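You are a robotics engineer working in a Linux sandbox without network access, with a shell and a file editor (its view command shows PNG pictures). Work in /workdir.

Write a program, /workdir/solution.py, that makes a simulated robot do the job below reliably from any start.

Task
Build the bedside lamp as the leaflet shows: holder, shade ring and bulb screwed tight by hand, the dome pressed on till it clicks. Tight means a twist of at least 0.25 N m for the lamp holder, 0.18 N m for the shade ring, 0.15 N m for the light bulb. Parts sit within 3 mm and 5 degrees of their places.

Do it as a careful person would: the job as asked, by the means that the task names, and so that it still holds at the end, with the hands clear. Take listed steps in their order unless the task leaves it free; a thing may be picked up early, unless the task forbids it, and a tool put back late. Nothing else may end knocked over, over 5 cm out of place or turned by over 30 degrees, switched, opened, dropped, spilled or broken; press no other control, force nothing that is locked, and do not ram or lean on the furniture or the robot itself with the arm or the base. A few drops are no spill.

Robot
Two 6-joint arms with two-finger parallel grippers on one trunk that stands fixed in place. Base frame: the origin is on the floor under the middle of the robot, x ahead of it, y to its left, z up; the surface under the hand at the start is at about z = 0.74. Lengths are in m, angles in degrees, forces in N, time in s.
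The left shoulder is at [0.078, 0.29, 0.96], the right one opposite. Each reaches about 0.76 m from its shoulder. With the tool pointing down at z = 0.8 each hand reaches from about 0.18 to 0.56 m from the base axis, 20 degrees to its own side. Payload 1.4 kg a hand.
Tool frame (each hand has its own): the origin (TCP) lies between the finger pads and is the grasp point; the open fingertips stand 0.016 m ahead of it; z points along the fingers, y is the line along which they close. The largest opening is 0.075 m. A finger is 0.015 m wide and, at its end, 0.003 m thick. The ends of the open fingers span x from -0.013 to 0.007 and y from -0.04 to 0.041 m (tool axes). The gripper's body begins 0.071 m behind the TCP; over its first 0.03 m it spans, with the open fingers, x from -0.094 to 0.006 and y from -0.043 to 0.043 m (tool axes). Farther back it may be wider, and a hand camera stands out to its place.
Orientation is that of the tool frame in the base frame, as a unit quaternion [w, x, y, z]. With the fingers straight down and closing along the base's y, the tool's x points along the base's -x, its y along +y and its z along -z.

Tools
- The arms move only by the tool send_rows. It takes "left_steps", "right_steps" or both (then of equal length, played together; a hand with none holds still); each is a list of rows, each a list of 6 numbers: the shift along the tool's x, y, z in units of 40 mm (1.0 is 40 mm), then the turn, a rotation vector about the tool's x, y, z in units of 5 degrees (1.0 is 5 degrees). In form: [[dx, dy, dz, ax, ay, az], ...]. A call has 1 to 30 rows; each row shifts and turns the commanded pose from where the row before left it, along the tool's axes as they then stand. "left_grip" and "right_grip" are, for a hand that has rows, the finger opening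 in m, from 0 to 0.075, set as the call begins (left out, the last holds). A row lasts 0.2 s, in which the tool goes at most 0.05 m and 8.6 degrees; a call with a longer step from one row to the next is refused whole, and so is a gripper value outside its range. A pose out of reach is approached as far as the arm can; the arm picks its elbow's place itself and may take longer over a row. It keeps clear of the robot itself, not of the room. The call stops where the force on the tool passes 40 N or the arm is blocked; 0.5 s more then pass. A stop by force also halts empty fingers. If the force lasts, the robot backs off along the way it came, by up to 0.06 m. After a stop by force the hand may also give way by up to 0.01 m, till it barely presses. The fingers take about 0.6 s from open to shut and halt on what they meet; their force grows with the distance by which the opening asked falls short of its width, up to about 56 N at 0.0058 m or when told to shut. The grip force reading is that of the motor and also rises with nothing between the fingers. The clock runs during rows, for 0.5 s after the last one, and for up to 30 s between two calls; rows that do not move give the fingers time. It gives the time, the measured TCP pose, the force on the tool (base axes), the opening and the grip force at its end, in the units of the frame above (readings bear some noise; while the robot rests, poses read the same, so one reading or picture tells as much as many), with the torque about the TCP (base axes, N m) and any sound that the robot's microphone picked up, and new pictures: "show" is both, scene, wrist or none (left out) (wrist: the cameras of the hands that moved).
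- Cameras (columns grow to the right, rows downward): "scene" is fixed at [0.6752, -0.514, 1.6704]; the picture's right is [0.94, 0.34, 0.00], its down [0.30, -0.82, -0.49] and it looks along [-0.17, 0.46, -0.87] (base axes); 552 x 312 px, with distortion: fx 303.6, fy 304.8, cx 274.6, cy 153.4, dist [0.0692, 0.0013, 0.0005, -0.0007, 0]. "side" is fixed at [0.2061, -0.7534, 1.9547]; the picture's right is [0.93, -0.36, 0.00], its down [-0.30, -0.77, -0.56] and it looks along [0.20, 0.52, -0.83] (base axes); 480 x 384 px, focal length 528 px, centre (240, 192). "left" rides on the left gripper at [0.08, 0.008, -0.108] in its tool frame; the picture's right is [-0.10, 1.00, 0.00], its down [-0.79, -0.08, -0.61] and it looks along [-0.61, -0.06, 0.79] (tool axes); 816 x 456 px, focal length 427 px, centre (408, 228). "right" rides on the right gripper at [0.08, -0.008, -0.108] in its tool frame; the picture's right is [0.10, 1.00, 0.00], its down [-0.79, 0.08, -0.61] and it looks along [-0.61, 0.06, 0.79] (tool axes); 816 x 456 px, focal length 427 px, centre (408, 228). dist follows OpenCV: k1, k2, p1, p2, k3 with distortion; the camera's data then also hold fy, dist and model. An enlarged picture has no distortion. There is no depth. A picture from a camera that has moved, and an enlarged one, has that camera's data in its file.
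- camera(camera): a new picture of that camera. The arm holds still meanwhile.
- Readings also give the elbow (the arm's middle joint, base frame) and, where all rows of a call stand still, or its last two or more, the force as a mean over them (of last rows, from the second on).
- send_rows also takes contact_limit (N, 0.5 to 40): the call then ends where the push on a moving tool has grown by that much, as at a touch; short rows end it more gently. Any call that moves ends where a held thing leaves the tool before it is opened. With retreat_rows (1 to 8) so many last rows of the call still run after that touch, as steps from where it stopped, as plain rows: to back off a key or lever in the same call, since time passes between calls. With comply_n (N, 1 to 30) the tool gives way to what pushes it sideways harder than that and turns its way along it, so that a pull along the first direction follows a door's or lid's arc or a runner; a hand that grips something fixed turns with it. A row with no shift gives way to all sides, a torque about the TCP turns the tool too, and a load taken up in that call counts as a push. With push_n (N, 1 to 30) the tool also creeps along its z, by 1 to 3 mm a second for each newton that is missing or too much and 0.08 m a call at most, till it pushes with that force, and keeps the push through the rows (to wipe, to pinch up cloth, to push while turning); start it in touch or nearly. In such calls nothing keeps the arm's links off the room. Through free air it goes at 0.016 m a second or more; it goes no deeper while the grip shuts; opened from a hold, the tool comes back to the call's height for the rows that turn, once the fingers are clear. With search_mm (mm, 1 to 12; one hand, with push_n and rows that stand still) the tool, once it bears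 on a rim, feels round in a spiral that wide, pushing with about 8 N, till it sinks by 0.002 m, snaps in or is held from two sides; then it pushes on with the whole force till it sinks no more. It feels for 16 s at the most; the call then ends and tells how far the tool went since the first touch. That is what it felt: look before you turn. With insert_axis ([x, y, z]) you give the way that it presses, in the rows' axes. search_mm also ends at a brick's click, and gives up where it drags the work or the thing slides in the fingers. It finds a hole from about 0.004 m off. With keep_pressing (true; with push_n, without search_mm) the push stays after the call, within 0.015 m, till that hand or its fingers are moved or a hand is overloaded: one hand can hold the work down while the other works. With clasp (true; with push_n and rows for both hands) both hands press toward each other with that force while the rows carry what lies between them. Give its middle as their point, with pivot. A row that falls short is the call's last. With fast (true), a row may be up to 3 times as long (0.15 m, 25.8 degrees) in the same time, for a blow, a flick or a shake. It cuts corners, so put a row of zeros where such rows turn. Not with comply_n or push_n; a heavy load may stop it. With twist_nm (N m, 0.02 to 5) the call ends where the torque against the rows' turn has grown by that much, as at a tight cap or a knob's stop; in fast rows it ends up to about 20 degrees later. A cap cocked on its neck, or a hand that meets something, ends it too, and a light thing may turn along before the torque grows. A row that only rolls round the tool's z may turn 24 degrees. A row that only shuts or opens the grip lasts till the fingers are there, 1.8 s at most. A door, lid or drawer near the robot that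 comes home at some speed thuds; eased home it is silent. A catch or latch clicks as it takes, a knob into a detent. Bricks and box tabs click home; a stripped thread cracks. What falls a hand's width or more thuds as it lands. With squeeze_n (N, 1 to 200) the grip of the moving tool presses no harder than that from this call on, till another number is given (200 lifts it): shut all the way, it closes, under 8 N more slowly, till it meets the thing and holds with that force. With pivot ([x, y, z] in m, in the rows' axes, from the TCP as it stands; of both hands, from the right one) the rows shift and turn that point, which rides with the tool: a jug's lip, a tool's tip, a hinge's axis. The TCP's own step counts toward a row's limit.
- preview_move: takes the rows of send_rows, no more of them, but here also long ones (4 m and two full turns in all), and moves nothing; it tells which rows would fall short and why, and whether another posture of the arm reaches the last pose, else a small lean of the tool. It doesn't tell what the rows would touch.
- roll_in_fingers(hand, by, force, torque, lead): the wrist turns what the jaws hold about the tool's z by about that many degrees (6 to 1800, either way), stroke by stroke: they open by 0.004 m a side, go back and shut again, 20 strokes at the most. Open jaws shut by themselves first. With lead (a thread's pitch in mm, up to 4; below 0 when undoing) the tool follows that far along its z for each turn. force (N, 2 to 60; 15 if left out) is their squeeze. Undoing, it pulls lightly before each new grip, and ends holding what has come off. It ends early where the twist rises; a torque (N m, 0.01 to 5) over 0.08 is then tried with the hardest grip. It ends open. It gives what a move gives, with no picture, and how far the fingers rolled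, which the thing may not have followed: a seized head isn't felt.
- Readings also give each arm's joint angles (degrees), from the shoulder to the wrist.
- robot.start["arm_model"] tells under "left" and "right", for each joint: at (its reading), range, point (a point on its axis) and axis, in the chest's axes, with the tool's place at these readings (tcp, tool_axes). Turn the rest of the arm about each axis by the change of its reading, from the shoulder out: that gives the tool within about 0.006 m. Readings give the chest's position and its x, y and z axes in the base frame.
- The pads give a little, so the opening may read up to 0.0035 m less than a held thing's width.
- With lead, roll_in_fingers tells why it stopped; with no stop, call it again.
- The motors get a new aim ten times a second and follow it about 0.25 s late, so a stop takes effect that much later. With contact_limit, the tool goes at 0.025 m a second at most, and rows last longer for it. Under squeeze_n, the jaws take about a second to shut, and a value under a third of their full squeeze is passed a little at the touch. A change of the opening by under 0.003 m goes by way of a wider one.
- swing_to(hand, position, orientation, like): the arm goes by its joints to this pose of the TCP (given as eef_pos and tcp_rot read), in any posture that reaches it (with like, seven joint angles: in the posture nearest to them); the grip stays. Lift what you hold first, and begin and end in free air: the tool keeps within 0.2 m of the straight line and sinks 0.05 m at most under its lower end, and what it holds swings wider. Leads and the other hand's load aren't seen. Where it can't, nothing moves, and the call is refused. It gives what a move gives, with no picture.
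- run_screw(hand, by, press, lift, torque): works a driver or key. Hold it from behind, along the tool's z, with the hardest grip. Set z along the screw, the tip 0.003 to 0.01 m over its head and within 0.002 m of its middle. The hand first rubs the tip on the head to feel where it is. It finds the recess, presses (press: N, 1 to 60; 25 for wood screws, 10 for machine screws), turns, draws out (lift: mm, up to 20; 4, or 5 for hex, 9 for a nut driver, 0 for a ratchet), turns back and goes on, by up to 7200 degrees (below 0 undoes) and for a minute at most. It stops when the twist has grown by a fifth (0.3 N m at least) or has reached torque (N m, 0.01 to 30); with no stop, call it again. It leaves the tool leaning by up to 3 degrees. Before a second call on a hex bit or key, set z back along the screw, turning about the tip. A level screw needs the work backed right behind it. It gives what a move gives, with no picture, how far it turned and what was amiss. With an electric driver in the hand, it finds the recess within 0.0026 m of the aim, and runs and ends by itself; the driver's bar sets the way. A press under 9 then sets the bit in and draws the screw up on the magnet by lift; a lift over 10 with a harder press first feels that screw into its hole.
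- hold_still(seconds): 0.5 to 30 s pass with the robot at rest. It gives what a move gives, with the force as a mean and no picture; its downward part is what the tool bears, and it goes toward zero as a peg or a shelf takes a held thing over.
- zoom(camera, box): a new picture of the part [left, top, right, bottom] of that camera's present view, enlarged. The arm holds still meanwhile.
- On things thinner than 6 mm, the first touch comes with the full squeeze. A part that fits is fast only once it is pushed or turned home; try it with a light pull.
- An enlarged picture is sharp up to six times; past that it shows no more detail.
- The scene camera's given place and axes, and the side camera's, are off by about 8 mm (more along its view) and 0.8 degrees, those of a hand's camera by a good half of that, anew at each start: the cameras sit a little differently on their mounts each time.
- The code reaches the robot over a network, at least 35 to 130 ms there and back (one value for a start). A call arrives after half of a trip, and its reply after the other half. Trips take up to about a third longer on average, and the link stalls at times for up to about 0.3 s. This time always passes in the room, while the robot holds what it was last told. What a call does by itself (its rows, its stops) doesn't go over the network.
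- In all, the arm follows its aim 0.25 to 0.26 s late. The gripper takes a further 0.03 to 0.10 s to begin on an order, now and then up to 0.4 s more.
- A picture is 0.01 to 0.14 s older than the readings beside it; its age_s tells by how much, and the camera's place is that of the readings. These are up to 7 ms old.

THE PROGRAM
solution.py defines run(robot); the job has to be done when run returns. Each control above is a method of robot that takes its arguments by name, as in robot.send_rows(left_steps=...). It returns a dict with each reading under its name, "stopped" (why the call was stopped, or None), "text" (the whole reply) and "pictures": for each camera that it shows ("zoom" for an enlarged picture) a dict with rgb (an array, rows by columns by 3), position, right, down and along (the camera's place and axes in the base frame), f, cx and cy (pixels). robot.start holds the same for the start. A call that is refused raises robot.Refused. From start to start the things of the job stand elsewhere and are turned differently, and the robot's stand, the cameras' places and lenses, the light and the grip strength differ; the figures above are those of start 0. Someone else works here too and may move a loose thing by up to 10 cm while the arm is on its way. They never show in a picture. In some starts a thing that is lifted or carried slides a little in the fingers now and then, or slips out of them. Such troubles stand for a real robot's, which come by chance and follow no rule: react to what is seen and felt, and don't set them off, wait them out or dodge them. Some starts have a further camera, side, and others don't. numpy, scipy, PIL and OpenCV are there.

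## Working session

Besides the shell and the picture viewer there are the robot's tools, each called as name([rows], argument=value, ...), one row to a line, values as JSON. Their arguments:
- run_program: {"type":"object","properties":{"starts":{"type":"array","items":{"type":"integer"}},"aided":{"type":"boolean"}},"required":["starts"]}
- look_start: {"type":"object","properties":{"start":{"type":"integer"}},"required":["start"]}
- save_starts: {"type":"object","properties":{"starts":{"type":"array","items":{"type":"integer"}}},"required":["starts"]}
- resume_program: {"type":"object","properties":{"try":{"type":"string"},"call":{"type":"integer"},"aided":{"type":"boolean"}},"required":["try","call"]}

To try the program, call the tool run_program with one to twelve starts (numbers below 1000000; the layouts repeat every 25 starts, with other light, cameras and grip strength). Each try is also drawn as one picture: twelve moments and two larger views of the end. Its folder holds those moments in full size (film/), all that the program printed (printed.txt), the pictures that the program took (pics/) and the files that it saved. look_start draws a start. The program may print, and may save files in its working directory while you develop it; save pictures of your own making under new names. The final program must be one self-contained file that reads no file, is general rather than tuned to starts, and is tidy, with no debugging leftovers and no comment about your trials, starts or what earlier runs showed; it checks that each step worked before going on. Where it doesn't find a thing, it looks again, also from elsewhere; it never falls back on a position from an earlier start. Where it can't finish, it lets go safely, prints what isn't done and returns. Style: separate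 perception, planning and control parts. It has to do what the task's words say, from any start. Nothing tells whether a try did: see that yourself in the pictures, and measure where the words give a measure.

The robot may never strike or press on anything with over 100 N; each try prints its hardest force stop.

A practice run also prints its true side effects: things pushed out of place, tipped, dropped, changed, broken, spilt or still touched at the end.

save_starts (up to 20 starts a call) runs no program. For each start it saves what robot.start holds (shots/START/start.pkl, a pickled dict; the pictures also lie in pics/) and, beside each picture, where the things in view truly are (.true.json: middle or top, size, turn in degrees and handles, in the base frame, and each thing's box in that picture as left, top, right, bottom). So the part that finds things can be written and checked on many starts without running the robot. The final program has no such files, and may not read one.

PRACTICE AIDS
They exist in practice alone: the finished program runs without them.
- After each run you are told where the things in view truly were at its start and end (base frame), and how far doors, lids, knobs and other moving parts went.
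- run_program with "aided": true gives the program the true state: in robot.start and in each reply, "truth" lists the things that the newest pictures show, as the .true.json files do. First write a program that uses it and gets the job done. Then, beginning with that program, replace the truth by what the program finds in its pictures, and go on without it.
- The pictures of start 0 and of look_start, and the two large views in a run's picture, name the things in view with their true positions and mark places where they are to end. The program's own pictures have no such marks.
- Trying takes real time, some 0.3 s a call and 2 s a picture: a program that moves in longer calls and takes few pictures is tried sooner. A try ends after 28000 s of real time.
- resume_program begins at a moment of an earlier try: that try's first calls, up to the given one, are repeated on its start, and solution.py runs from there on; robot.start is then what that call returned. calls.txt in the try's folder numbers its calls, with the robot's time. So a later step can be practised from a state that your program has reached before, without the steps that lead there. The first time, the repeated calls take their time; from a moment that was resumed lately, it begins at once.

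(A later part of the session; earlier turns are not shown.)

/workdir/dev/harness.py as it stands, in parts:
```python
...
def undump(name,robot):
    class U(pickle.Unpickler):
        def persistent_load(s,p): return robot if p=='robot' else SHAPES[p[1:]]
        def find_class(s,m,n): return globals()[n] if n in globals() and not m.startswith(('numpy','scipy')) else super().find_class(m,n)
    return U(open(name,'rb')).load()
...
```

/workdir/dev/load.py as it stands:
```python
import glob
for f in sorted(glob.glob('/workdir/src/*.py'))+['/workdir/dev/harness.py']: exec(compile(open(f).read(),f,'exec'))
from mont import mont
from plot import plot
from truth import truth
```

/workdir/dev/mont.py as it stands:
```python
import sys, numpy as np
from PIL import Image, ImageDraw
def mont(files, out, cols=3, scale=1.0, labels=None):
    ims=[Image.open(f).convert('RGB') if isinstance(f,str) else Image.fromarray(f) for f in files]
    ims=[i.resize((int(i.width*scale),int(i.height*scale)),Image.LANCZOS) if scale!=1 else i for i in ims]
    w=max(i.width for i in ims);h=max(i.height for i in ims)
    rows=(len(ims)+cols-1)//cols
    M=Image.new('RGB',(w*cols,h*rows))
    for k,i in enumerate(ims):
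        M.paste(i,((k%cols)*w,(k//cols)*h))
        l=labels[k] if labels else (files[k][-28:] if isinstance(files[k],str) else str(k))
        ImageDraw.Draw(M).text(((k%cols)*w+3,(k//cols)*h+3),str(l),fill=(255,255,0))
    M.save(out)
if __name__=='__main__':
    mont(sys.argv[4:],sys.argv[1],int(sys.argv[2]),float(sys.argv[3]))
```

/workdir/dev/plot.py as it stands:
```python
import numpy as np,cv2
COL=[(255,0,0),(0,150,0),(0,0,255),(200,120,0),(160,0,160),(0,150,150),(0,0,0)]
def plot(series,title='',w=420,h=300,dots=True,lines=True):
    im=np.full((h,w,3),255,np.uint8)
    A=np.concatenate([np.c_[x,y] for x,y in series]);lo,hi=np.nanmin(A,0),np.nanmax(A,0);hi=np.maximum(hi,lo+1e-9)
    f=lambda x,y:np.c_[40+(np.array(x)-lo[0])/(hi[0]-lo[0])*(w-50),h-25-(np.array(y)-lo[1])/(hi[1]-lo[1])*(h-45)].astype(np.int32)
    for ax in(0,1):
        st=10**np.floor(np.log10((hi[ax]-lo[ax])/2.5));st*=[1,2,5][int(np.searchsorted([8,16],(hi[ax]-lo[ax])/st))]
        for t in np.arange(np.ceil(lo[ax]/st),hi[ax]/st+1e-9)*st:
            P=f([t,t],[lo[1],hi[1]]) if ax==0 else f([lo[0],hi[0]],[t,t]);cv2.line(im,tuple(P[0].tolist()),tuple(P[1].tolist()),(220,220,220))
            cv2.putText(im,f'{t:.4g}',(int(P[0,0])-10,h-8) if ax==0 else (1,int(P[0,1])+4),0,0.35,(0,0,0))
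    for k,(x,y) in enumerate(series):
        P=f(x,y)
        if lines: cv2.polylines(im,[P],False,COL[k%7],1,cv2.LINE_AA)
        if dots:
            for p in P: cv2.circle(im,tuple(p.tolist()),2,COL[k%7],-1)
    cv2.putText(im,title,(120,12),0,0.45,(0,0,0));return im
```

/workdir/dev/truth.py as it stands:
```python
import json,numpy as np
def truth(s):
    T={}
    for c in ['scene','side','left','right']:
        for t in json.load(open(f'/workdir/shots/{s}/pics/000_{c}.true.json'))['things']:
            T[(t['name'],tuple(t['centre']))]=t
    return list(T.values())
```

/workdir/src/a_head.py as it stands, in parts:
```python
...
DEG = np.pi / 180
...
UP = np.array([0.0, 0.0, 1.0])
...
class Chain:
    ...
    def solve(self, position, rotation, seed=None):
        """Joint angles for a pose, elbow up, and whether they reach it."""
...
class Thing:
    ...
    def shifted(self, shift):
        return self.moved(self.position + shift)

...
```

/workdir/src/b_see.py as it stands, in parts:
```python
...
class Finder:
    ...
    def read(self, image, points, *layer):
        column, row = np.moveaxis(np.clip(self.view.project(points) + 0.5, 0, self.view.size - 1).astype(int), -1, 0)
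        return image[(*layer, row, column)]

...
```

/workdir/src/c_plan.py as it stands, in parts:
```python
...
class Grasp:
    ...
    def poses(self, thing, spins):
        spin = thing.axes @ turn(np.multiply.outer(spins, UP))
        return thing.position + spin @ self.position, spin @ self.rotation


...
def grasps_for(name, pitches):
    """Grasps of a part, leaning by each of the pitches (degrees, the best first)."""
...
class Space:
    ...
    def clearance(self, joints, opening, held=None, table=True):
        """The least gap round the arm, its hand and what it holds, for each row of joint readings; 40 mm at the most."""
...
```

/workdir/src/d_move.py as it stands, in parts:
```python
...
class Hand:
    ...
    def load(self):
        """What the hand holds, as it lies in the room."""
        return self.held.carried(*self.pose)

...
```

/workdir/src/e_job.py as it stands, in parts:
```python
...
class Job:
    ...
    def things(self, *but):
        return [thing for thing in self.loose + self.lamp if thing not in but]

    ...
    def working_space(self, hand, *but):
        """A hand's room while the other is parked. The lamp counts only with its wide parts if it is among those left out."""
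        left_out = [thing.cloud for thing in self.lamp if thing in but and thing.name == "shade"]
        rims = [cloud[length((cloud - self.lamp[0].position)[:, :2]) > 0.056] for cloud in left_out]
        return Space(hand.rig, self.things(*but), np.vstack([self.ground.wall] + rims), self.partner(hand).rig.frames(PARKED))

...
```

```bash
cd /workdir; sed -n 300,530p src/b_see.py
```

```text
    """How much of an edge there is round each pixel, for each of eight directions of its normal."""
    gx, gy = (cv2.Sobel(np.log(view.image), cv2.CV_32F, *order) / 8 for order in ((1, 0), (0, 1)))
    maps = []
    for c, s, _ in (heading(angle).astype(np.float32) for angle in np.arange(8) * np.pi / 8):
        directed = np.minimum(length(gx * c + gy * s), 0.1) - np.minimum(length(gy * c - gx * s), 0.1)
        maps.append(cv2.GaussianBlur(np.maximum(directed, 0), (0, 0), blur))
    return np.array(maps)


def edge_kinds(normals):
    return np.round(bearing(normals) / np.pi * 8).astype(int) % 8


def align_view(view, things):
    """Moves a badly placed view until the things' outlines lie on its edges."""
    points, normals = (np.concatenate(column) for column in zip(*(view.outline(thing, spacing=9) for thing in things)))
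    if len(points) < 20:
        return
    sway = np.arange(-10, 10.1, 0.5)
    turns = turn(np.stack(np.meshgrid(sway, sway, np.arange(-7.5, 7.6, 1.5)), -1).reshape(-1, 3) * DEG)
    maps, kinds, local, merit = edge_maps(view, 3), edge_kinds(normals), view.local(points), []
    for batch in np.array_split(turns, 40):
        turned = local @ batch
        pixels = (turned[..., :2] / turned[..., 2:] * view.focal + view.centre).round().astype(int)
        inside = (pixels >= 0).all(-1) & (pixels < view.size).all(-1)
        pixels = np.clip(pixels, 0, view.size - 1)
        merit.append((maps[kinds, pixels[..., 1], pixels[..., 0]] * inside).sum(1))
    position, axes = view.position, view.axes
    view.axes = axes @ turns[np.concatenate(merit).argmax()]
    prior = np.diag(1 / np.repeat([0.02, 0.1], 3) ** 2)
    for reach in (14, 10, 7, 5, 3):
        points, normals = (np.concatenate(column) for column in zip(*(view.outline(thing) for thing in things)))
        lever = view.leverage(points, normals)
        pull = np.concatenate([position - view.position, turn_vector(axes @ view.axes.T)])
        step = robust_step(-np.hstack([lever, np.cross(points - view.position, lever)]), *view.seek(points, normals, reach),
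                           0.25 * reach, prior, pull)[0]
        view.position, view.axes = view.position + step[:3], turn(step[3:]) @ view.axes


def mosaic(tiles):
    """One picture out of enlarged pictures from the same place."""
    focal = np.mean([tile["f"] for tile in tiles])
    corners = np.array([(np.array([[0, 0], tile["rgb"].shape[1::-1]]) - [tile["cx"], tile["cy"]]) * focal / tile["f"] for tile in tiles])
    first = corners.min((0, 1))
    size = (corners.max((0, 1)) - first).astype(int)
    rgb = np.zeros((size[1], size[0], 3), np.uint8)
    for tile, corner in zip(tiles, corners[:, 0] - first):
        scale = focal / tile["f"]
        warp = np.column_stack([np.eye(2) * scale, corner + (scale - 1) / 2])
        cv2.warpAffine(tile["rgb"], warp, tuple(size), rgb, cv2.INTER_CUBIC, cv2.BORDER_TRANSPARENT)
    return {**tiles[0], "rgb": rgb, "f": focal, "cx": -first[0], "cy": -first[1]}


# Mean and spread of each material's colour beside the table's: logarithms of green, of red over green and of blue over green.
COLOURS = {"table": ((0, 0, 0), (0.3, 0.025, 0.03)), "grey": ((-0.2, -0.07, 0.12), (0.35, 0.035, 0.05)),
           "dark": ((-0.95, -0.04, 0.07), (0.6, 0.05, 0.07)), "brass": ((-0.25, 0.16, -0.75), (0.5, 0.09, 0.33)),
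           "wood": ((-0.3, 0.18, -0.24), (0.4, 0.07, 0.11)), "green": ((-0.28, -0.22, -0.12), (0.45, 0.08, 0.11)),
           "pale": ((0.35, -0.05, 0.05), (0.4, 0.03, 0.04)), "cream": ((0.3, -0.05, 0.025), (0.45, 0.03, 0.04))}


def workspace(bases, spacing):
    """Shifts from the origin to places on the table that an arm may reach."""
    places = grid(np.arange(0.2, 0.82, spacing), np.arange(-0.72, 0.72, spacing), [0.0])
    return places[length(places[:, None, :2] - np.array(bases)[:, :2]).min(1) < 0.76]


class Finder:
    """Searches one view for things that rest on the table."""

    def __init__(self, view, bases):
        places = workspace(bases, 4 * MM)
        self.view, self.places, self.table = view, places[view.shows(places + UP * (TABLE + 0.01))], 0
        middle = self.places[(np.abs(self.places[:, 1]) < 0.45) & (self.places[:, 0] < 0.65)]
        if len(middle):
            self.table = np.median(self.tints(self.read(view.image, middle + UP * TABLE)), 0)

    def read(self, image, points, *layer):
        column, row = np.moveaxis(np.clip(self.view.project(points) + 0.5, 0, self.view.size - 1).astype(int), -1, 0)
        return image[(*layer, row, column)]

    def tints(self, pixels):
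        return np.log(pixels - 6) @ np.float32([[0, 1, 0], [1, -1, -1], [0, 0, 1]]) - self.table

    def likeness(self, pixels, colour):
        """How much more each pixel is like a material than like the table or like nothing known (0 to 1)."""
        tints = self.tints(pixels)
        own, table = (np.exp(-0.5 * length((tints - mean) / spread) ** 2) for mean, spread in np.float32([COLOURS[colour], COLOURS["table"]]))
        return own / (0.05 + np.maximum(own, table))

    def scan(self, model, likeness, edges):
        """Places where colour and edges suit a model that stands over the origin, as (merit, thing)."""
        spots = model.cloud[np.linspace(0, len(model.shape.cloud) - 1, 14).astype(int)]
        tint = self.read(likeness, spots + self.places[:, None]).mean(1)
        places, tint = self.places[tint > 0.3], tint[tint > 0.3]
        apart = tint - 0.6 * self.read(likeness, 2 * spots - model.middle + places[:, None]).mean(1)
        cells, hits = (places[:, :2] // 0.05) @ [1, 100], []
        for cell in list(dict.fromkeys(cells[np.argsort(-apart)]))[:16]:
            near = places[cells == cell]
            points, normals = self.view.outline(model.shifted(near.mean(0)), spacing=4)
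            if len(points) > 15:
                merit = self.read(edges, points + (near - near.mean(0))[:, None], edge_kinds(normals)).mean(1) * tint[cells == cell] ** 0.5
                hits.append((merit.max(), model.shifted(near[merit.argmax()])))
        return hits

    def candidates(self, wanted, known):
        """Things that the view seems to show, for each list of models."""
        edges, found, unclaimed = edge_maps(self.view, 2.2), [], np.ones(self.view.size[::-1], np.float32)
        for thing in known:
            if thing.name not in ("foot", "stand") and self.view.local(thing.cloud)[:, 2].min() > 0.02:
                cv2.fillConvexPoly(unclaimed, cv2.convexHull(self.view.project(thing.cloud).astype(np.int32)), 0.5)
        for models in wanted:
            likeness = self.likeness(self.view.image, models[0].shape.colour) * unclaimed
            hits = sorted((hit for model in models for hit in self.scan(model, likeness, edges)), key=lambda hit: -hit[0])
            hits = [thing for _, thing in hits[:40] if stands_free(thing, known) and self.sees(thing, known)]
            found += [thing for merit, thing in (self.judge(hit, known) for hit in hits[:6]) if merit > 0.5]
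        return found

    def sees(self, thing, known):
        return self.view.shows(thing.cloud[::3], known).mean() > 0.6

    def judge(self, thing, known):
        """Fits a thing that may be there. Gives its merit (about 0 to 1; a large fit is rarely chance) and the thing as fitted."""
        lying = thing.axis[2] < 0.9
        fit = Fit(self.view, [thing], [2.5 * MM, 2.5 * MM, 1 * MM], known, 5 * DEG if lying else 1e-5)
        spots = fit.thing.cloud[self.view.shows(fit.thing.cloud, known)]
        if fit.count < 25 or not len(spots):
            return 0, thing
        found = on_table(thing.name, turn(UP * (bearing(fit.thing.axis) - bearing(thing.axis))) @ thing.axis) if lying else thing
        tint = self.likeness(self.read(self.view.image, spots), thing.shape.colour).mean()
        return fit.support * tint ** 0.4 * (thing.shape.radius / 0.02) ** 0.12, found.shifted((fit.thing.middle - found.middle) * [1, 1, 0])


def stands_free(thing, known):
    """Whether a thing takes up no room that a known one has."""
    others = [other for other in known if {thing.name, other.name} != {"bulb", "stand"}]
    return all(length((thing.middle - other.middle)[:2]) > 0.7 * (thing.shape.radius + other.shape.radius) and
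               (thing.axis[2] > 0.9 or other.shape.distance((thing.cloud - other.position) @ other.axes).min() > -8 * MM) for other in others)


def credit(finders, thing, known):
    """How well the views that ought to show a thing bear it out (0 to 1); None if there are none."""
    merits = sorted(finder.judge(thing, known)[0] for finder in finders if finder.sees(thing, known))
    return np.mean(merits[len(merits) // 3:]) if merits else None


def find(finders, wanted, known):
    """Finds a thing for each list of models, where it can."""
    names, found = [models[0].name for models in wanted], []
    for finder in finders + finders[:1]:
        missing, rated = {models[0].name: models for models in wanted if models[0].name in names}, []
        if not missing:
            break
        in_stand = [Thing("bulb", other.at(5 * MM)) for other in known + found if other.name == "stand" and "bulb" in names]
        for thing in in_stand + finder.candidates(missing.values(), known + found):
            if not any(other.name == thing.name and length(other.middle - thing.middle) < 3 * MM for _, other in rated):
                rated.append((credit(finders, thing, known + found) or 0, thing))
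        for merit, thing in sorted(rated, key=lambda hit: -hit[0]):
            log('   cand', thing.name, round(merit, 2), thing.middle * 1000, thing.name in names and stands_free(thing, known + found) and finder.sees(thing, known + found)) if VERBOSE else 0  #dev
            if merit > 0.55 and thing.name in names and stands_free(thing, known + found) and (thing in in_stand or finder.sees(thing, known + found)):
                names.remove(thing.name)
                found.append(thing)
    return found


def agreed_height(sightings):
    """The height on which most of the sightings (height, support) that can tell agree, or None."""
    sightings = [sighting for sighting in sightings if sighting]
    heights = np.array([height for height, support in sightings if support > 0.55])
    agreeing = max((heights[np.abs(heights - height) < 1.5 * MM] for height in heights), key=len, default=[])
    return np.median(agreeing) if len(agreeing) > len(sightings) / 2 else None


class Calibration:
    """Finds both rigs' errors and the places of the things on the table together, from all sightings."""

    def __init__(self, rigs):
        self.rigs = rigs
        self.sightings = {rig.side: [] for rig in rigs}
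        self.guesses = {}

    def add(self, thing, fit):
        """Notes a fit of a thing that stands still."""
        view = fit.view
        self.guesses.setdefault(thing, thing.position.copy())
        seen = view.local(fit.thing.middle)
        ray, distance = unit(seen), length(seen)
        pixel = distance / view.focal
        depth = distance * (0.006 + 0.3 * pixel / thing.shape.radius)
        floor = np.eye(3) * ((0.3 * MM) ** 2 + (0.0015 * distance) ** 2) + np.outer(ray, ray) * depth ** 2
        covariance = view.axes.T @ fit.covariance @ view.axes + floor
        self.sightings[view.rig.side].append((thing, view.posture, seen, np.linalg.cholesky(np.linalg.inv(covariance)).T))

    def solve(self, rounds=3):
        things = list(self.guesses)
        count = len(self.rigs[0].errors)
        size = count * len(self.rigs)
        for _ in range(rounds):
            precision = np.concatenate([rig.spread for rig in self.rigs] + [[30 * MM] * 2 * len(things)]) ** -2
            pull = np.concatenate([rig.expected - rig.errors for rig in self.rigs] + [(self.guesses[t] - t.position)[:2] for t in things])
            normal, wanted = np.diag(precision), precision * pull
            for number, rig in enumerate(self.rigs):
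                if not self.sightings[rig.side]:
                    continue
                owners, postures, seen, whiten = zip(*self.sightings[rig.side])
                postures, seen, whiten = np.array(postures), np.array(seen), np.array(whiten)
                middles = np.array([thing.middle for thing in owners])

                def misses(errors):
                    position, axes = rig.camera(postures, errors)
                    return apply(whiten, apply(inverse(axes), middles - position) - seen)

                miss = misses(rig.errors)
                jacobian = np.zeros((len(owners), 3, len(precision)))
                for k, nudge in enumerate(np.eye(count) * 1e-6):
                    jacobian[..., count * number + k] = (misses(rig.errors + nudge) - miss) / 1e-6
                by_place = whiten @ inverse(rig.camera(postures)[1])
                for row, thing in enumerate(owners):
                    column = size + 2 * things.index(thing)
                    jacobian[row, :, column:column + 2] = by_place[row, :, :2]
                scale = max(2.5, 1.5 * np.median(length(miss)))
                weight = np.repeat(1 / (1 + (length(miss) / scale) ** 2), 3)
                jacobian = jacobian.reshape(-1, len(precision))
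                normal += jacobian.T @ (jacobian * weight[:, None])
                wanted -= jacobian.T @ (weight * miss.ravel())
            step = np.linalg.solve(normal, wanted)
            for number, rig in enumerate(self.rigs):
                rig.errors += step[count * number:count * (number + 1)]
            for thing, shift in zip(things, step[size:].reshape(-1, 2)):
                thing.position[:2] += shift
```

```bash
cd /workdir; cat > /tmp/t17.py <<'E'
exec(open('/workdir/dev/load.py').read())
job=undump('/workdir/runs/042_start17/job2.pkl',None)
for t in job.things(): print(t.name,t.position*1000,t.axis)
print(job.bases*1000)
bead=[t for t in job.loose if t.name=='bead'][0]
for hand in job.hands:
    sp=job.working_space(hand,bead)
    for g,p in zip(grasps_for('bead',(0,10,20,30,40,46,52,58,-10,-20)),(0,10,20,30,40,46,52,58,-10,-20)):
        spins=np.arange(0,360,12)*DEG
        out=[]
        for sh in (0,0.04):
            q,room=hand.rig.solve(*g.poses(bead.shifted(UP*sh),spins))
            out.append((q,room))
        room=np.minimum(out[0][1],out[1][1])
        ok=np.flatnonzero(room>0)
        print(hand.side,p,' '.join('%d:%.0f/%.0f'%(spins[k]/DEG+.5,room[k]/DEG,1000*sp.clearance(np.array([out[0][0][k],out[1][0][k]]),g.opening,table=False).min()) for k in ok))
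E
OMP_NUM_THREADS=1 python /tmp/t17.py; rm -f view/a.png; python dev/mont.py view/a.png 2 1 runs/042_start17/v001_scene.jpg shots/17/pics/*side.png 2>&1 | tail -2; ls shots/17/pics
```

```text
ring [ 532.6 -184.4  740. ] [0. 0. 1.]
spacer [345.4 -58.4 740. ] [0. 0. 1.]
stand [ 574.9 -288.1  740. ] [0. 0. 1.]
holder [ 441.3 -113.4  740. ] [0. 0. 1.]
bulb [ 535.6 -306.5  740. ] [0. 0. 1.]
collar [578.4  69.4 740. ] [0. 0. 1.]
dome [ 720.6 -350.2  740. ] [0. 0. 1.]
shade [690.  -67.7 740. ] [0. 0. 1.]
bead [202.9  54.5 740. ] [0. 0. 1.]
foot [416.3  25.9 740. ] [0. 0. 1.]
cover [416.3  25.9 742. ] [0. 0. 1.]
collar [416.3  25.9 776. ] [0. 0. 1.]
sleeve [416.3  25.9 787. ] [0. 0. 1.]
[[  81.9  305.4  911.6]
 [  46.9 -300.2  919.7]]
left 0 0:48/-9 12:46/-9 24:39/-10 36:27/-10 48:15/-10 60:2/-10 180:10/-18 192:23/-18 204:35/-17 216:46/-18 228:48/-19 240:50/-20 252:51/-19 264:53/-15 276:53/-9 288:54/-9 300:54/-9 312:54/-9 324:53/-10 336:52/-10 348:50/-9
left 10 0:43/-20 12:43/-20 24:33/-20 36:20/-16 48:8/-18 180:4/-14 192:16/-14 204:28/-14 216:40/-14 228:43/-13 240:43/-12 252:43/-12 264:43/-12 276:43/-14 288:43/-20 300:43/-15 312:43/-20 324:43/-16 336:43/-19 348:43/-19
left 20 0:39/-11 12:39/-12 24:26/-15 36:13/-15 48:1/-12 192:9/-17 204:21/-16 216:34/-16 228:39/-15 240:37/-16 252:35/-16 264:34/-16 276:33/-16 288:32/-15 300:32/-13 312:32/-13 324:33/-15 336:35/-16 348:36/-13
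left 30 0:35/-20 12:32/-19 24:19/-17 36:6/-17 192:1/-9 204:14/-12 216:27/-15 228:37/-15 240:32/-15 252:28/-16 264:25/-14 276:23/-17 288:21/-17 300:21/-17 312:22/-17 324:24/-17 336:27/-17 348:31/-21
left 40 0:34/-24 12:25/-25 24:10/-24 204:5/-3 216:20/-4 228:35/-7 240:29/-11 252:22/-15 264:17/-15 276:14/-19 288:12/-25 300:11/-25 312:13/-20 324:16/-23 336:21/-25 348:27/-24
left 46 0:33/-27 12:20/-26 24:4/-27 216:14/-1 228:31/-5 240:27/-8 252:19/-13 264:13/-16 276:9/-25 288:6/-32 300:6/-27 312:8/-30 324:12/-31 336:17/-28 348:25/-24
left 52 0:31/-32 12:13/-33 216:7/1 228:25/-0 240:27/-6 252:17/-9 264:9/-16 276:4/-27 288:1/-33 300:1/-28 312:3/-32 324:8/-27 336:15/-30 348:24/-31
left 58 0:25/-30 12:5/-33 228:18/-12 240:27/-12 252:15/-12 264:6/-15 276:1/-33 324:5/-37 336:12/-37 348:23/-32
left -10 0:52/0 12:51/0 24:45/0 36:33/-3 48:21/-9 60:8/-8 168:3/-25 180:16/-25 192:29/-26 204:41/-27 216:49/-29 228:53/-27 240:50/-27 252:48/-29 264:46/-24 276:45/-16 288:44/-12 300:44/-9 312:45/-10 324:46/-4 336:47/-0 348:50/0
left -20 0:45/8 12:50/6 24:50/5 36:39/0 48:27/-6 60:14/-7 168:9/-38 180:23/-39 192:35/-41 204:47/-43 216:52/-34 228:47/-36 240:42/-37 252:38/-41 264:35/-33 276:33/-15 288:32/-8 300:32/-9 312:33/-5 324:35/-1 336:37/5 348:41/6
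right 0 0:37/-9 12:36/-9 24:35/-10 36:35/-10 48:34/-10 60:34/-10 72:34/-9 84:34/-9 96:35/-14 108:35/-18 120:36/-20 132:37/-20 144:39/-18 156:38/-16 168:26/-18 180:14/-18 192:1/-18 312:6/-9 324:19/-10 336:31/-10 348:39/-9
right 10 0:44/-20 12:46/-20 24:47/-20 36:48/-16 48:49/-18 60:50/-18 72:50/-21 84:49/-15 96:48/-11 108:47/-12 120:46/-12 132:44/-13 144:42/-14 156:34/-15 168:21/-15 180:9/-14 312:2/-20 324:14/-16 336:26/-19 348:38/-19
right 20 0:47/-11 12:54/-12 24:59/-15 36:61/-15 48:60/-12 60:60/-16 72:59/-16 84:60/-16 96:61/-15 108:59/-16 120:54/-17 132:49/-16 144:42/-16 156:29/-17 168:16/-16 180:4/-15 324:9/-15 336:21/-16 348:34/-13
right 30 0:43/-19 12:57/-19 24:54/-17 36:51/-17 48:49/-21 60:48/-17 72:48/-18 84:49/-18 96:51/-15 108:54/-15 120:58/-17 132:51/-14 144:37/-13 156:23/-13 168:10/-10 324:3/-17 336:16/-17 348:29/-21
right 40 0:40/-24 12:51/-25 24:47/-24 36:42/-24 48:39/-21 60:37/-24 72:37/-25 84:39/-19 96:42/-13 108:47/-16 120:53/-13 132:48/-9 144:32/-5 156:17/-1 168:3/2 336:9/-25 348:24/-24
right 46 0:38/-27 12:45/-26 24:43/-27 36:37/-30 48:34/-31 60:32/-27 72:32/-32 84:33/-25 96:37/-15 108:43/-12 120:47/-8 132:44/-3 144:29/-2 156:12/-3 336:5/-28 348:21/-24
right 52 0:35/-32 12:39/-33 24:39/-32 36:33/-27 48:28/-30 60:26/-30 72:26/-32 84:28/-27 96:32/-13 108:39/-8 120:41/-5 132:37/-5 144:24/-5 156:6/-8 348:16/-31
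right 58 0:29/-30 12:33/-32 24:36/-37 36:29/-40 48:24/-33 60:22/-36 72:22/-36 84:24/-33 96:29/-16 108:36/-12 120:35/-12 132:31/-12 144:19/-12 348:11/-32
right -10 0:30/0 12:26/0 24:23/0 36:20/-3 48:18/-8 60:17/-8 72:17/-12 84:18/-16 96:20/-24 108:23/-30 120:26/-26 132:30/-28 144:34/-29 156:39/-28 168:31/-25 180:18/-25 192:5/-26 312:10/-10 324:23/-4 336:35/-0 348:35/0
right -20 0:22/8 12:15/6 24:10/5 36:5/0 48:1/-6 84:1/-15 96:5/-31 108:9/-41 120:15/-34 132:22/-40 144:29/-33 156:37/-36 168:35/-38 180:22/-39 192:8/-41 300:1/-9 312:14/-5 324:27/-1 336:37/5 348:29/6
000_left.json
000_left.png
000_left.true.json
000_right.json
000_right.png
000_right.true.json
000_scene.json
000_scene.png
000_scene.true.json
000_side.json
000_side.png
000_side.true.json
```

```bash
cd /workdir; rm -f view/a.png; python dev/mont.py view/a.png 2 2 shots/17/pics/000_scene.png shots/17/pics/000_side.png; python - <<'E'
import json,glob
rows=[]
for s in range(25):
    T=json.load(open(f'/workdir/shots/{s}/pics/000_scene.true.json'))
    T=T if isinstance(T,list) else T.get('things',T)
    seen={}
    for c in ('scene','side','left','right'):
        try: T=json.load(open(f'/workdir/shots/{s}/pics/000_{c}.true.json'))
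        except: continue
        T=T if isinstance(T,list) else T.get('things',T)
        for t in T: seen[(t['name'],round(t['centre'][0],2),round(t['centre'][1],2))]=t
    near=sorted(seen.values(),key=lambda t:t['centre'][0])[:3]
    print(s,[(t['name'],t['centre'][:2]) for t in near])
E
```

```text
0 [('dark spacer', [0.328, -0.015]), ('lamp holder', [0.339, -0.125]), ('bulb stand', [0.345, -0.22])]
1 [('bulb stand', [0.295, -0.27]), ('light bulb', [0.299, -0.39]), ('foot cover', [0.331, 0.02])]
2 [('shade ring', [0.271, -0.123]), ('dark spacer', [0.272, -0.02]), ('bulb stand', [0.295, -0.27])]
3 [('light bulb', [0.242, -0.205]), ('bulb stand', [0.295, -0.27]), ('wooden sleeve', [0.325, 0.221])]
4 [('light bulb', [0.348, -0.327]), ('lamp holder', [0.391, -0.21]), ('bulb stand', [0.395, -0.32])]
5 [('lamp holder', [0.377, -0.224]), ('shade ring', [0.452, -0.328]), ('lamp foot', [0.459, -0.064])]
6 [('bulb stand', [0.283, -0.324]), ('light bulb', [0.296, -0.285]), ('brass collar', [0.3, -0.036])]
7 [('dark spacer', [0.312, 0.067]), ('light bulb', [0.322, -0.16]), ('wooden sleeve', [0.328, 0.246])]
8 [('light bulb', [0.338, -0.278]), ('brass collar', [0.344, -0.087]), ('bulb stand', [0.347, -0.324])]
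9 [('light bulb', [0.36, -0.306]), ('lamp holder', [0.391, -0.225]), ('bulb stand', [0.403, -0.301])]
10 [('light bulb', [0.373, -0.456]), ('lamp holder', [0.384, -0.21]), ('bulb stand', [0.395, -0.32])]
11 [('light bulb', [0.421, -0.213]), ('bulb stand', [0.421, -0.213]), ('dark spacer', [0.452, 0.073])]
12 [('brass collar', [0.313, 0.173]), ('lamp holder', [0.337, -0.131]), ('light bulb', [0.365, -0.366])]
13 [('brass collar', [0.434, -0.012]), ('lamp holder', [0.437, -0.187]), ('bulb stand', [0.445, -0.27])]
14 [('light bulb', [0.287, -0.3]), ('bulb stand', [0.287, -0.3]), ('brass collar', [0.29, 0.302])]
15 [('bulb stand', [0.245, -0.32]), ('foot cover', [0.247, 0.027]), ('light bulb', [0.268, -0.202])]
16 [('light bulb', [0.352, -0.348]), ('wooden sleeve', [0.365, 0.021]), ('green bead', [0.381, 0.236])]
17 [('green bead', [0.206, 0.053]), ('foot cover', [0.309, 0.113]), ('dark spacer', [0.347, -0.062])]
18 [('brass collar', [0.308, 0.157]), ('light bulb', [0.382, -0.323]), ('bulb stand', [0.382, -0.323])]
19 [('light bulb', [0.299, -0.372]), ('bulb stand', [0.345, -0.27]), ('foot cover', [0.346, 0.111])]
20 [('light bulb', [0.291, -0.355]), ('lamp holder', [0.306, -0.273]), ('bulb stand', [0.31, -0.392])]
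21 [('light bulb', [0.328, -0.486]), ('bulb stand', [0.345, -0.37]), ('brass collar', [0.367, 0.138])]
22 [('brass collar', [0.304, -0.08]), ('shade ring', [0.325, -0.202]), ('bulb stand', [0.345, -0.32])]
23 [('green bead', [0.332, 0.319]), ('light bulb', [0.342, -0.338]), ('dark spacer', [0.35, -0.025])]
24 [('bulb stand', [0.397, -0.399]), ('lamp holder', [0.404, -0.255]), ('lamp foot', [0.422, -0.104])]
```

View /workdir/view/a.png

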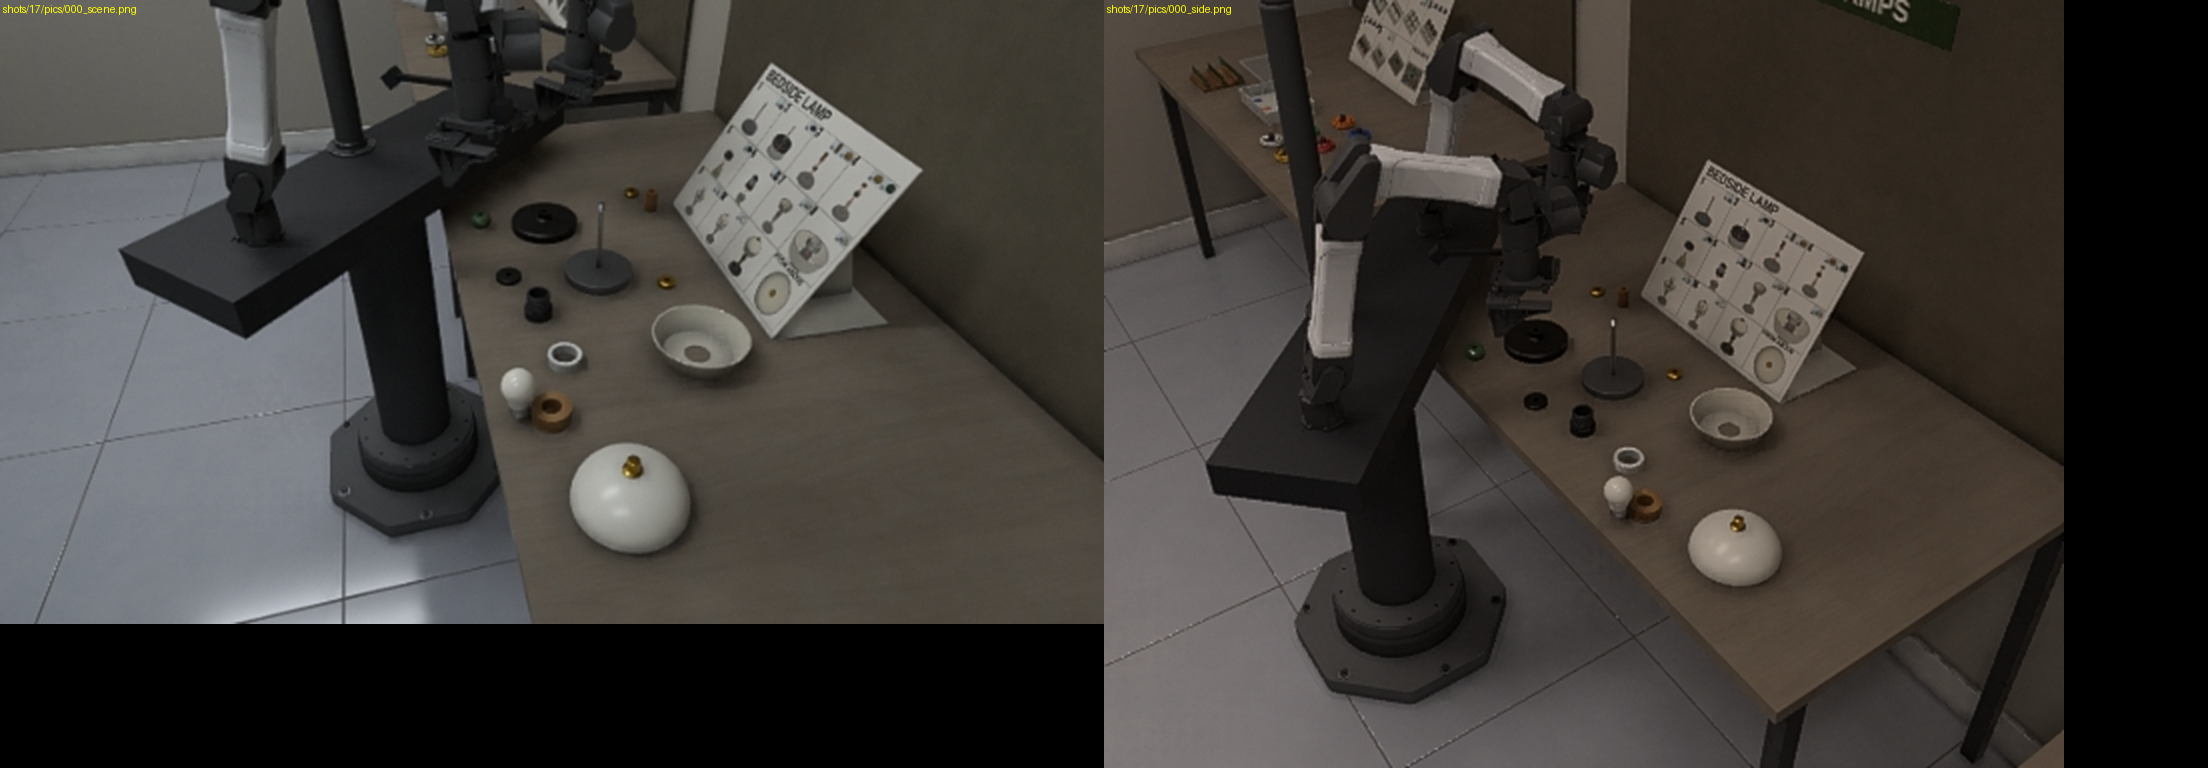

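```bash
cd /workdir; ctx(){ grep -n -B$3 -A$4 "^TROUBLE $2" runs/042_start$1/log.txt | cut -c1-230; }; echo "--- 11 bead"; ctx 11 "bead" 12 6; echo "--- 4 bead"; ctx 4 "bead the lamp" 22 22
```

```text
--- 11 bead
153-  down [ 0.3 -0.1  0.9] t 482.8 F [0.7, -0.7, 1.8] M [0.03, 0.01, 0.01] gap 0.0233  sleeve [458. -72. 788.] tilt 0 yaw -36.0
154-  drop 1.0
155-  lamp [-0.3 -2.  -0.2] 0.76 417
156-  height sleeve (array([-1.1,  0.6,  0.5]), np.float64(0.88), 165) 0.78 244
157-SEAT sleeve 0.5 t 488.3 foot [457. -72. 740.] tilt 0 yaw -21.0; sleeve [458. -71. 787.] tilt 0 yaw -36.0
158-REACH bead left cost 0.0 q [31.1 45.7 83.  20.  89.3  0.9] t 495.7
159-  refit bead [-1.7 -2.6  0.4] 0.72 129
160-  refit bead [ 1.   0.5 -0.3] 0.82 140
161-  at [ 1.3 -0.2  0.6] t 507.8 F [-5.2, 3.1, 2.3] M [-0.02, 0.04, -0.05] gap 0.0623 
162-  up [-0.2  1.7 32.7] strain [ 0.1 -0.7 -0.4 -0.2 -0.2 -0. ] t 515.4 F [-0.5, -0.2, -1.6] M [0.03, 0.05, 0.01] gap 0.038 
163-  inhand [1.4 0.1 1.3] [ 0.5 -4.1 -0.3] sup 0.87 125 gap 38.0
164-  TEXT 518.3 stopped in row 10 (left hand): the held thing left the tool; the commanded pose is now the measured onestopped in row 10 (left hand): the held thing left the tool; the commanded pose is now the measured one
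165:TROUBLE bead the left arm was stopped on its way t 518.3 456.6 ['build:2152', 'perform:2102', 'lead_in:1970', 'goto:1742']
166-RECOUNT left [-1.1  0.1  5.2 -3.5 -1.7  0.2]
167-  CREEP right [-0.1  0.   0.  -0.2  0.   0.   0. ]
168-  lamp [-0.2 -0.7  0.3] 0.94 343
169-  lamp [ 0.3  1.1 -0.1] 0.92 308
170-  lamp [-0.3 -0.4  0.6] 0.86 421
171-  lamp [ 0.7  0.3 -0.3] 0.92 295
--- 4 bead
138-    view obs [-0.7  0.3 -6.2] sup 0.95 61 0.76 246 tilt [ 2.3 -0.9] => [-0.5  0.9 -6.2] +- [0.2 0.2 0.2] true [ 1.  1. -7.]
139-  down [ 0.1 -0.3 -2. ] t 462.3 F [0.2, 0.2, 1.6] M [0.03, 0.05, -0.05] gap 0.0232  sleeve [435.  72. 844.] tilt 1 yaw 145.0
140-  down [ 0.6 -0.5 -0.3] t 464.9 F [1.7, -0.6, 1.8] M [0.02, 0.06, -0.04] gap 0.0232  sleeve [436.  71. 816.] tilt 0 yaw 145.0
141-  down [-0.8  0.1  0.4] t 467.9 F [0.2, -1.0, 2.5] M [0.06, -0.01, -0.01] gap 0.0232  sleeve [435.  72. 788.] tilt 0 yaw 144.0
142-  drop 1.0
143-  lamp [-1.7 -1.4 -0.5] 0.69 439
144-  height sleeve (array([-1. ,  0.7,  0.4]), np.float64(0.87), 150) 0.65 286
145-SEAT sleeve 0.36 t 473.6 foot [435.  71. 740.] tilt 0 yaw -52.0; sleeve [435.  72. 787.] tilt 0 yaw 144.0
146-REACH bead left cost 0.0 q [17.  62.9 50.6 38.  90.2  0.9] t 481.6
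147-  refit bead [ 0.7 -0.6 -0.8] 0.67 124
148-  refit bead [ 0.4  0.6 -0. ] 0.77 132
149-  at [ 0.6 -0.5 -0.3] t 489.8 F [-2.2, 0.5, 0.7] M [-0.06, -0.01, 0.04] gap 0.0624 
150-  up [ 0.2  0.1 32.4] strain [ 0.1 -0.5 -0.3  0.1  0.3  0.3] t 497.8 F [2.2, -1.2, -1.4] M [0.07, 0.05, 0.02] gap 0.0378 
151-  inhand [-5.6 -0.2 -8.6] [ 2.  -1.4 -1.2] sup 0.49 100 gap 37.8
152-MATE bead [31.8 23.6 98.7 30.7 92.6  0.8]
153-  inhand [2.5 0.1 5. ] [ 1.8 17.5 -0.2] sup 0.51 94 gap 37.8
154-    view own [ 1.3 -0.8 17.5] sup 0.51 94 0.8 176 tilt [15.2 -7. ] => [ 0.6 -0.2 18.1] +- [1.3 0.9 0.9] true [-1.  3. -1.]
155-  CREEP left [ 0.   0.   0.   0.  -0.3  0.1  0. ]
156-    view obs [-4.1  2.9 20.5] sup 0.11 19 0.72 358 tilt [15. -7.] => [ 0.6 -0.2 18.1] +- [1.3 0.9 0.9] true [-1.  3. -1.]
157-    view obs [-3.4  0.3 18.5] sup 0.23 22 0.3 387 tilt [14.9 -6.9] => [ 0.6 -0.2 18.1] +- [1.3 0.9 0.9] true [ 0.  2. -1.]
158-    view obs [-5.1  2.3 19.1] sup 0.21 24 0.67 370 tilt [15. -7.] => [ 0.6 -0.2 18.1] +- [1.3 0.9 0.9] true [ 0.  2. -1.]
159-    view obs [-2.3  1.7 19.2] sup 0.29 38 0.71 363 tilt [15.1 -7. ] => [ 0.6 -0.2 18.1] +- [1.3 0.9 0.9] true [ 0.  2. -1.]
160:TROUBLE bead the lamp is not seen under the bead t 503.3 514.3 ['build:2152', 'perform:2102', 'lead_in:1973', 'gauge:1958']
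161-  CREEP left [ 0.  -0.1  0.  -0.2  0.1  0.   0. ]
162-  CREEP right [-0.1  0.1  0.  -0.2  0.1  0.   0. ]
163-  lamp [ 0.6 -1.  -0.1] 0.86 70
164-  lamp [ 0.1 -0.4 -0. ] 0.92 59
165-  lamp [0.6 0.  0.9] 0.77 278
166-  lamp [-0.8  0.4 -0.4] 0.85 357
167-  lamp [ 0.  -0.   0.3] 0.76 449
168-  lamp [-0.  -0.8 -0.5] 0.84 365
169-credit [('ring', np.float64(0.93)), ('holder', np.float64(0.85)), ('bulb', np.float64(0.92)), ('spacer', np.float64(0.86)), ('collar', np.float64(0.8)), ('stand', np.float64(0.84)), ('dome', np.float64(1.01)), ('shade', np.flo
170-STOCK missing [] ring[-11.5   8.1   0. ] holder[-11.6   8.1   0. ] bulb[-11.6   7.8   0. ] spacer[-12.   8.   0.] collar[-11.5   7.9   0. ] stand[-11.9   8.2   0. ] dome[-12.2   8.5   0. ] shade[-11.7   8.    0. ] foot[-250.8 
171-  CREEP right [0.1 0.  0.  0.2 0.  0.  0. ]
172-  TEXT 582.1 heard: thud | stopped in row 4 (left hand): the held thing left the tool; the commanded pose is now the measured onestopped in row 4 (left hand): the held thing left the tool; the commanded pose is now the measure
173-TROUBLE bead the left arm was stopped on its way t 582.1 568.0 ['build:2152', 'perform:2102', 'lead_in:1970', 'goto:1742']
174-  lamp [-0.1  0.7 -0.3] 0.89 265
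175-  lamp [-0.5  0.3 -0.5] 0.86 423
176-  lamp [ 0.5 -0.8 -0.1] 0.89 223
177-  lamp [-0.8  1.8 -0.1] 0.9 29
178-  lamp [-1.2  1.9 -0.1] 0.84 372
179-  lamp [ 0.9 -0.1 -0.3] 0.88 389
180-  lamp [0. 0. 0.] 0.0 0
181-  lamp [-1.2 -1.8 -0.6] 0.91 287
182-  lamp [0. 0. 0.] 0.0 0
```

```bash
cd /workdir; for r in runs/04[012]_start*; do echo -n "$r: "; awk '/^REACH bead/{p=1; printf "[%s c%s]", $3,$5} p&&/inhand/{printf " %s", $0; p=0} END{print ""}' $r/log.txt | cut -c1-260; done; ls runs/042_start4 | grep -n "bead" | grep jpg
```

```text
runs/040_start0: [left c0.0]   inhand [ 0.6 -0.  -1. ] [ 0.5  0.8 -0.3] sup 0.84 101 gap 39.0
runs/040_start1: [left c0.0]   inhand [ 0.4 -0.   0.2] [-0.1  0.9  0.1] sup 0.72 111 gap 38.6
runs/040_start2: [left c0.0]   inhand [0.5 0.3 0. ] [ 1.2  1.3 -0.7] sup 0.87 108 gap 39.3
runs/040_start3: [left c0.0]   inhand [ 1.2  0.1 -3. ] [ 0.2  1.2 -0.1] sup 0.74 115 gap 38.9
runs/041_start10: [left c1.8]   inhand [ 0.8 -0.2 -0.5] [ 0.2 -1.5 -0.2] sup 0.7 108 gap 39.0
runs/041_start11: 
runs/041_start13: [left c0.0][left c0.0]   inhand [ 0.9  0.1 -1.2] [ 0.1  1.7 -0.1] sup 0.72 108 gap 38.6
runs/041_start17: 
runs/041_start18: [left c3.6]   inhand [ 0.4 -0.4  1.1] [ 1.  -1.6 -1.1] sup 0.72 79 gap 38.7
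runs/041_start19: [left c0.0]   inhand [ 0.8 -0.1 -1.1] [-0.   0.8  0. ] sup 0.77 108 gap 39.0
runs/041_start24: [right c0.0]   inhand [ 0.4  0.4 -1.1] [-0.6 -0.9  0.3] sup 0.71 108 gap 38.5
runs/041_start4: [left c0.0]   inhand [ 0.5  0.  -1.1] [ 0.   1.2 -0. ] sup 0.83 101 gap 38.5
runs/041_start5: [right c0.6]   inhand [ 0.9  0.3 -1.4] [-0.2  1.   0.1] sup 0.79 121 gap 39.1
runs/041_start6: [right c0.0]   inhand [ 0.7 -0.2 -0.4] [-0.6 -2.1  0.3] sup 0.71 113 gap 38.8
runs/041_start8: [left c0.0]   inhand [-0.3  0.1  0.6] [ 0.2 -1.3 -0.1] sup 0.81 118 gap 39.0
runs/041_start9: 
runs/042_start11: [left c0.0]   inhand [1.4 0.1 1.3] [ 0.5 -4.1 -0.3] sup 0.87 125 gap 38.0[left c0.6]   inhand [ 0.9  0.1 -2.5] [ 1.1 -2.7 -0.9] sup 0.84 126 gap 39.0
runs/042_start12: [right c0.0]   inhand [ 0.5 -0.5 -0.7] [ 0.2  0.2 -0.1] sup 0.82 111 gap 39.1
runs/042_start14: [right c0.0]   inhand [ 0.2 -0.2  1. ] [-0.2  0.9  0.1] sup 0.9 108 gap 39.2
runs/042_start15: [left c0.0]   inhand [-0.  -0.3 -0.3] [ 0.2 -0.8 -0.1] sup 0.72 111 gap 38.6
runs/042_start16: [left c0.0]   inhand [ 0.6  0.1 -1.4] [-0.6  1.1  0.4] sup 0.73 119 gap 38.8
runs/042_start17: 
runs/042_start20: [left c0.0]   inhand [ 0.4 -0.2 -0.8] [ 0.1  1.1 -0.1] sup 0.76 108 gap 39.1
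runs/042_start21: [left c0.0]   inhand [ 1.  -0.1 -1.1] [-0.   0.6  0. ] sup 0.69 112 gap 38.4
runs/042_start24: [right c0.0]   inhand [ 0.3  0.1 -0.6] [-0.5 -1.1  0.3] sup 0.73 111 gap 38.0
runs/042_start4: [left c0.0]   inhand [-5.6 -0.2 -8.6] [ 2.  -1.4 -1.2] sup 0.49 100 gap 37.8[left c0.0]   inhand [0.  0.9 0.3] [-0.8 -1.6  0.5] sup 0.68 116 gap 39.2
runs/042_start7: [left c0.0]   inhand [ 0.5  0.2 -0.5] [ 0.7 -1.8 -0.4] sup 0.91 129 gap 39.1
runs/042_start9: [right c0.6]   inhand [ 1.3 -0.1 -0.4] [ 0.4 -1.4 -0.3] sup 0.87 107 gap 38.6
133:v062_bead_near.jpg
135:v063_bead_near.jpg
137:v064_bead_own.jpg
139:v065_bead_obs.jpg
141:v066_bead_obs.jpg
143:v067_bead_obs.jpg
145:v068_bead_obs.jpg
161:v076_bead_seat.jpg
163:v077_bead_seat.jpg
165:v078_bead_seat.jpg
167:v079_bead_seat.jpg
169:v080_bead_seat.jpg
171:v081_bead_seat.jpg
173:v082_bead_seat.jpg
175:v083_bead_seat.jpg
177:v084_bead_seat.jpg
179:v085_bead_seat.jpg
181:v086_bead_seat.jpg
183:v087_bead_seat.jpg
185:v088_bead_seat.jpg
187:v089_bead_seat.jpg
215:v103_bead_near.jpg
217:v104_bead_near.jpg
219:v105_bead_own.jpg
221:v106_bead_obs.jpg
223:v107_bead_own.jpg
225:v108_bead_obs.jpg
227:v109_bead_own.jpg
229:v110_bead_obs.jpg
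231:v111_bead_seat.jpg
```

```bash
cd /workdir; rm -f view/a.png; R=runs/042_start4; python dev/mont.py view/a.png 2 1 $R/v063_bead_near.jpg $R/v064_bead_own.jpg $R/v065_bead_obs.jpg $R/v066_bead_obs.jpg
```

```text
(no output)
```

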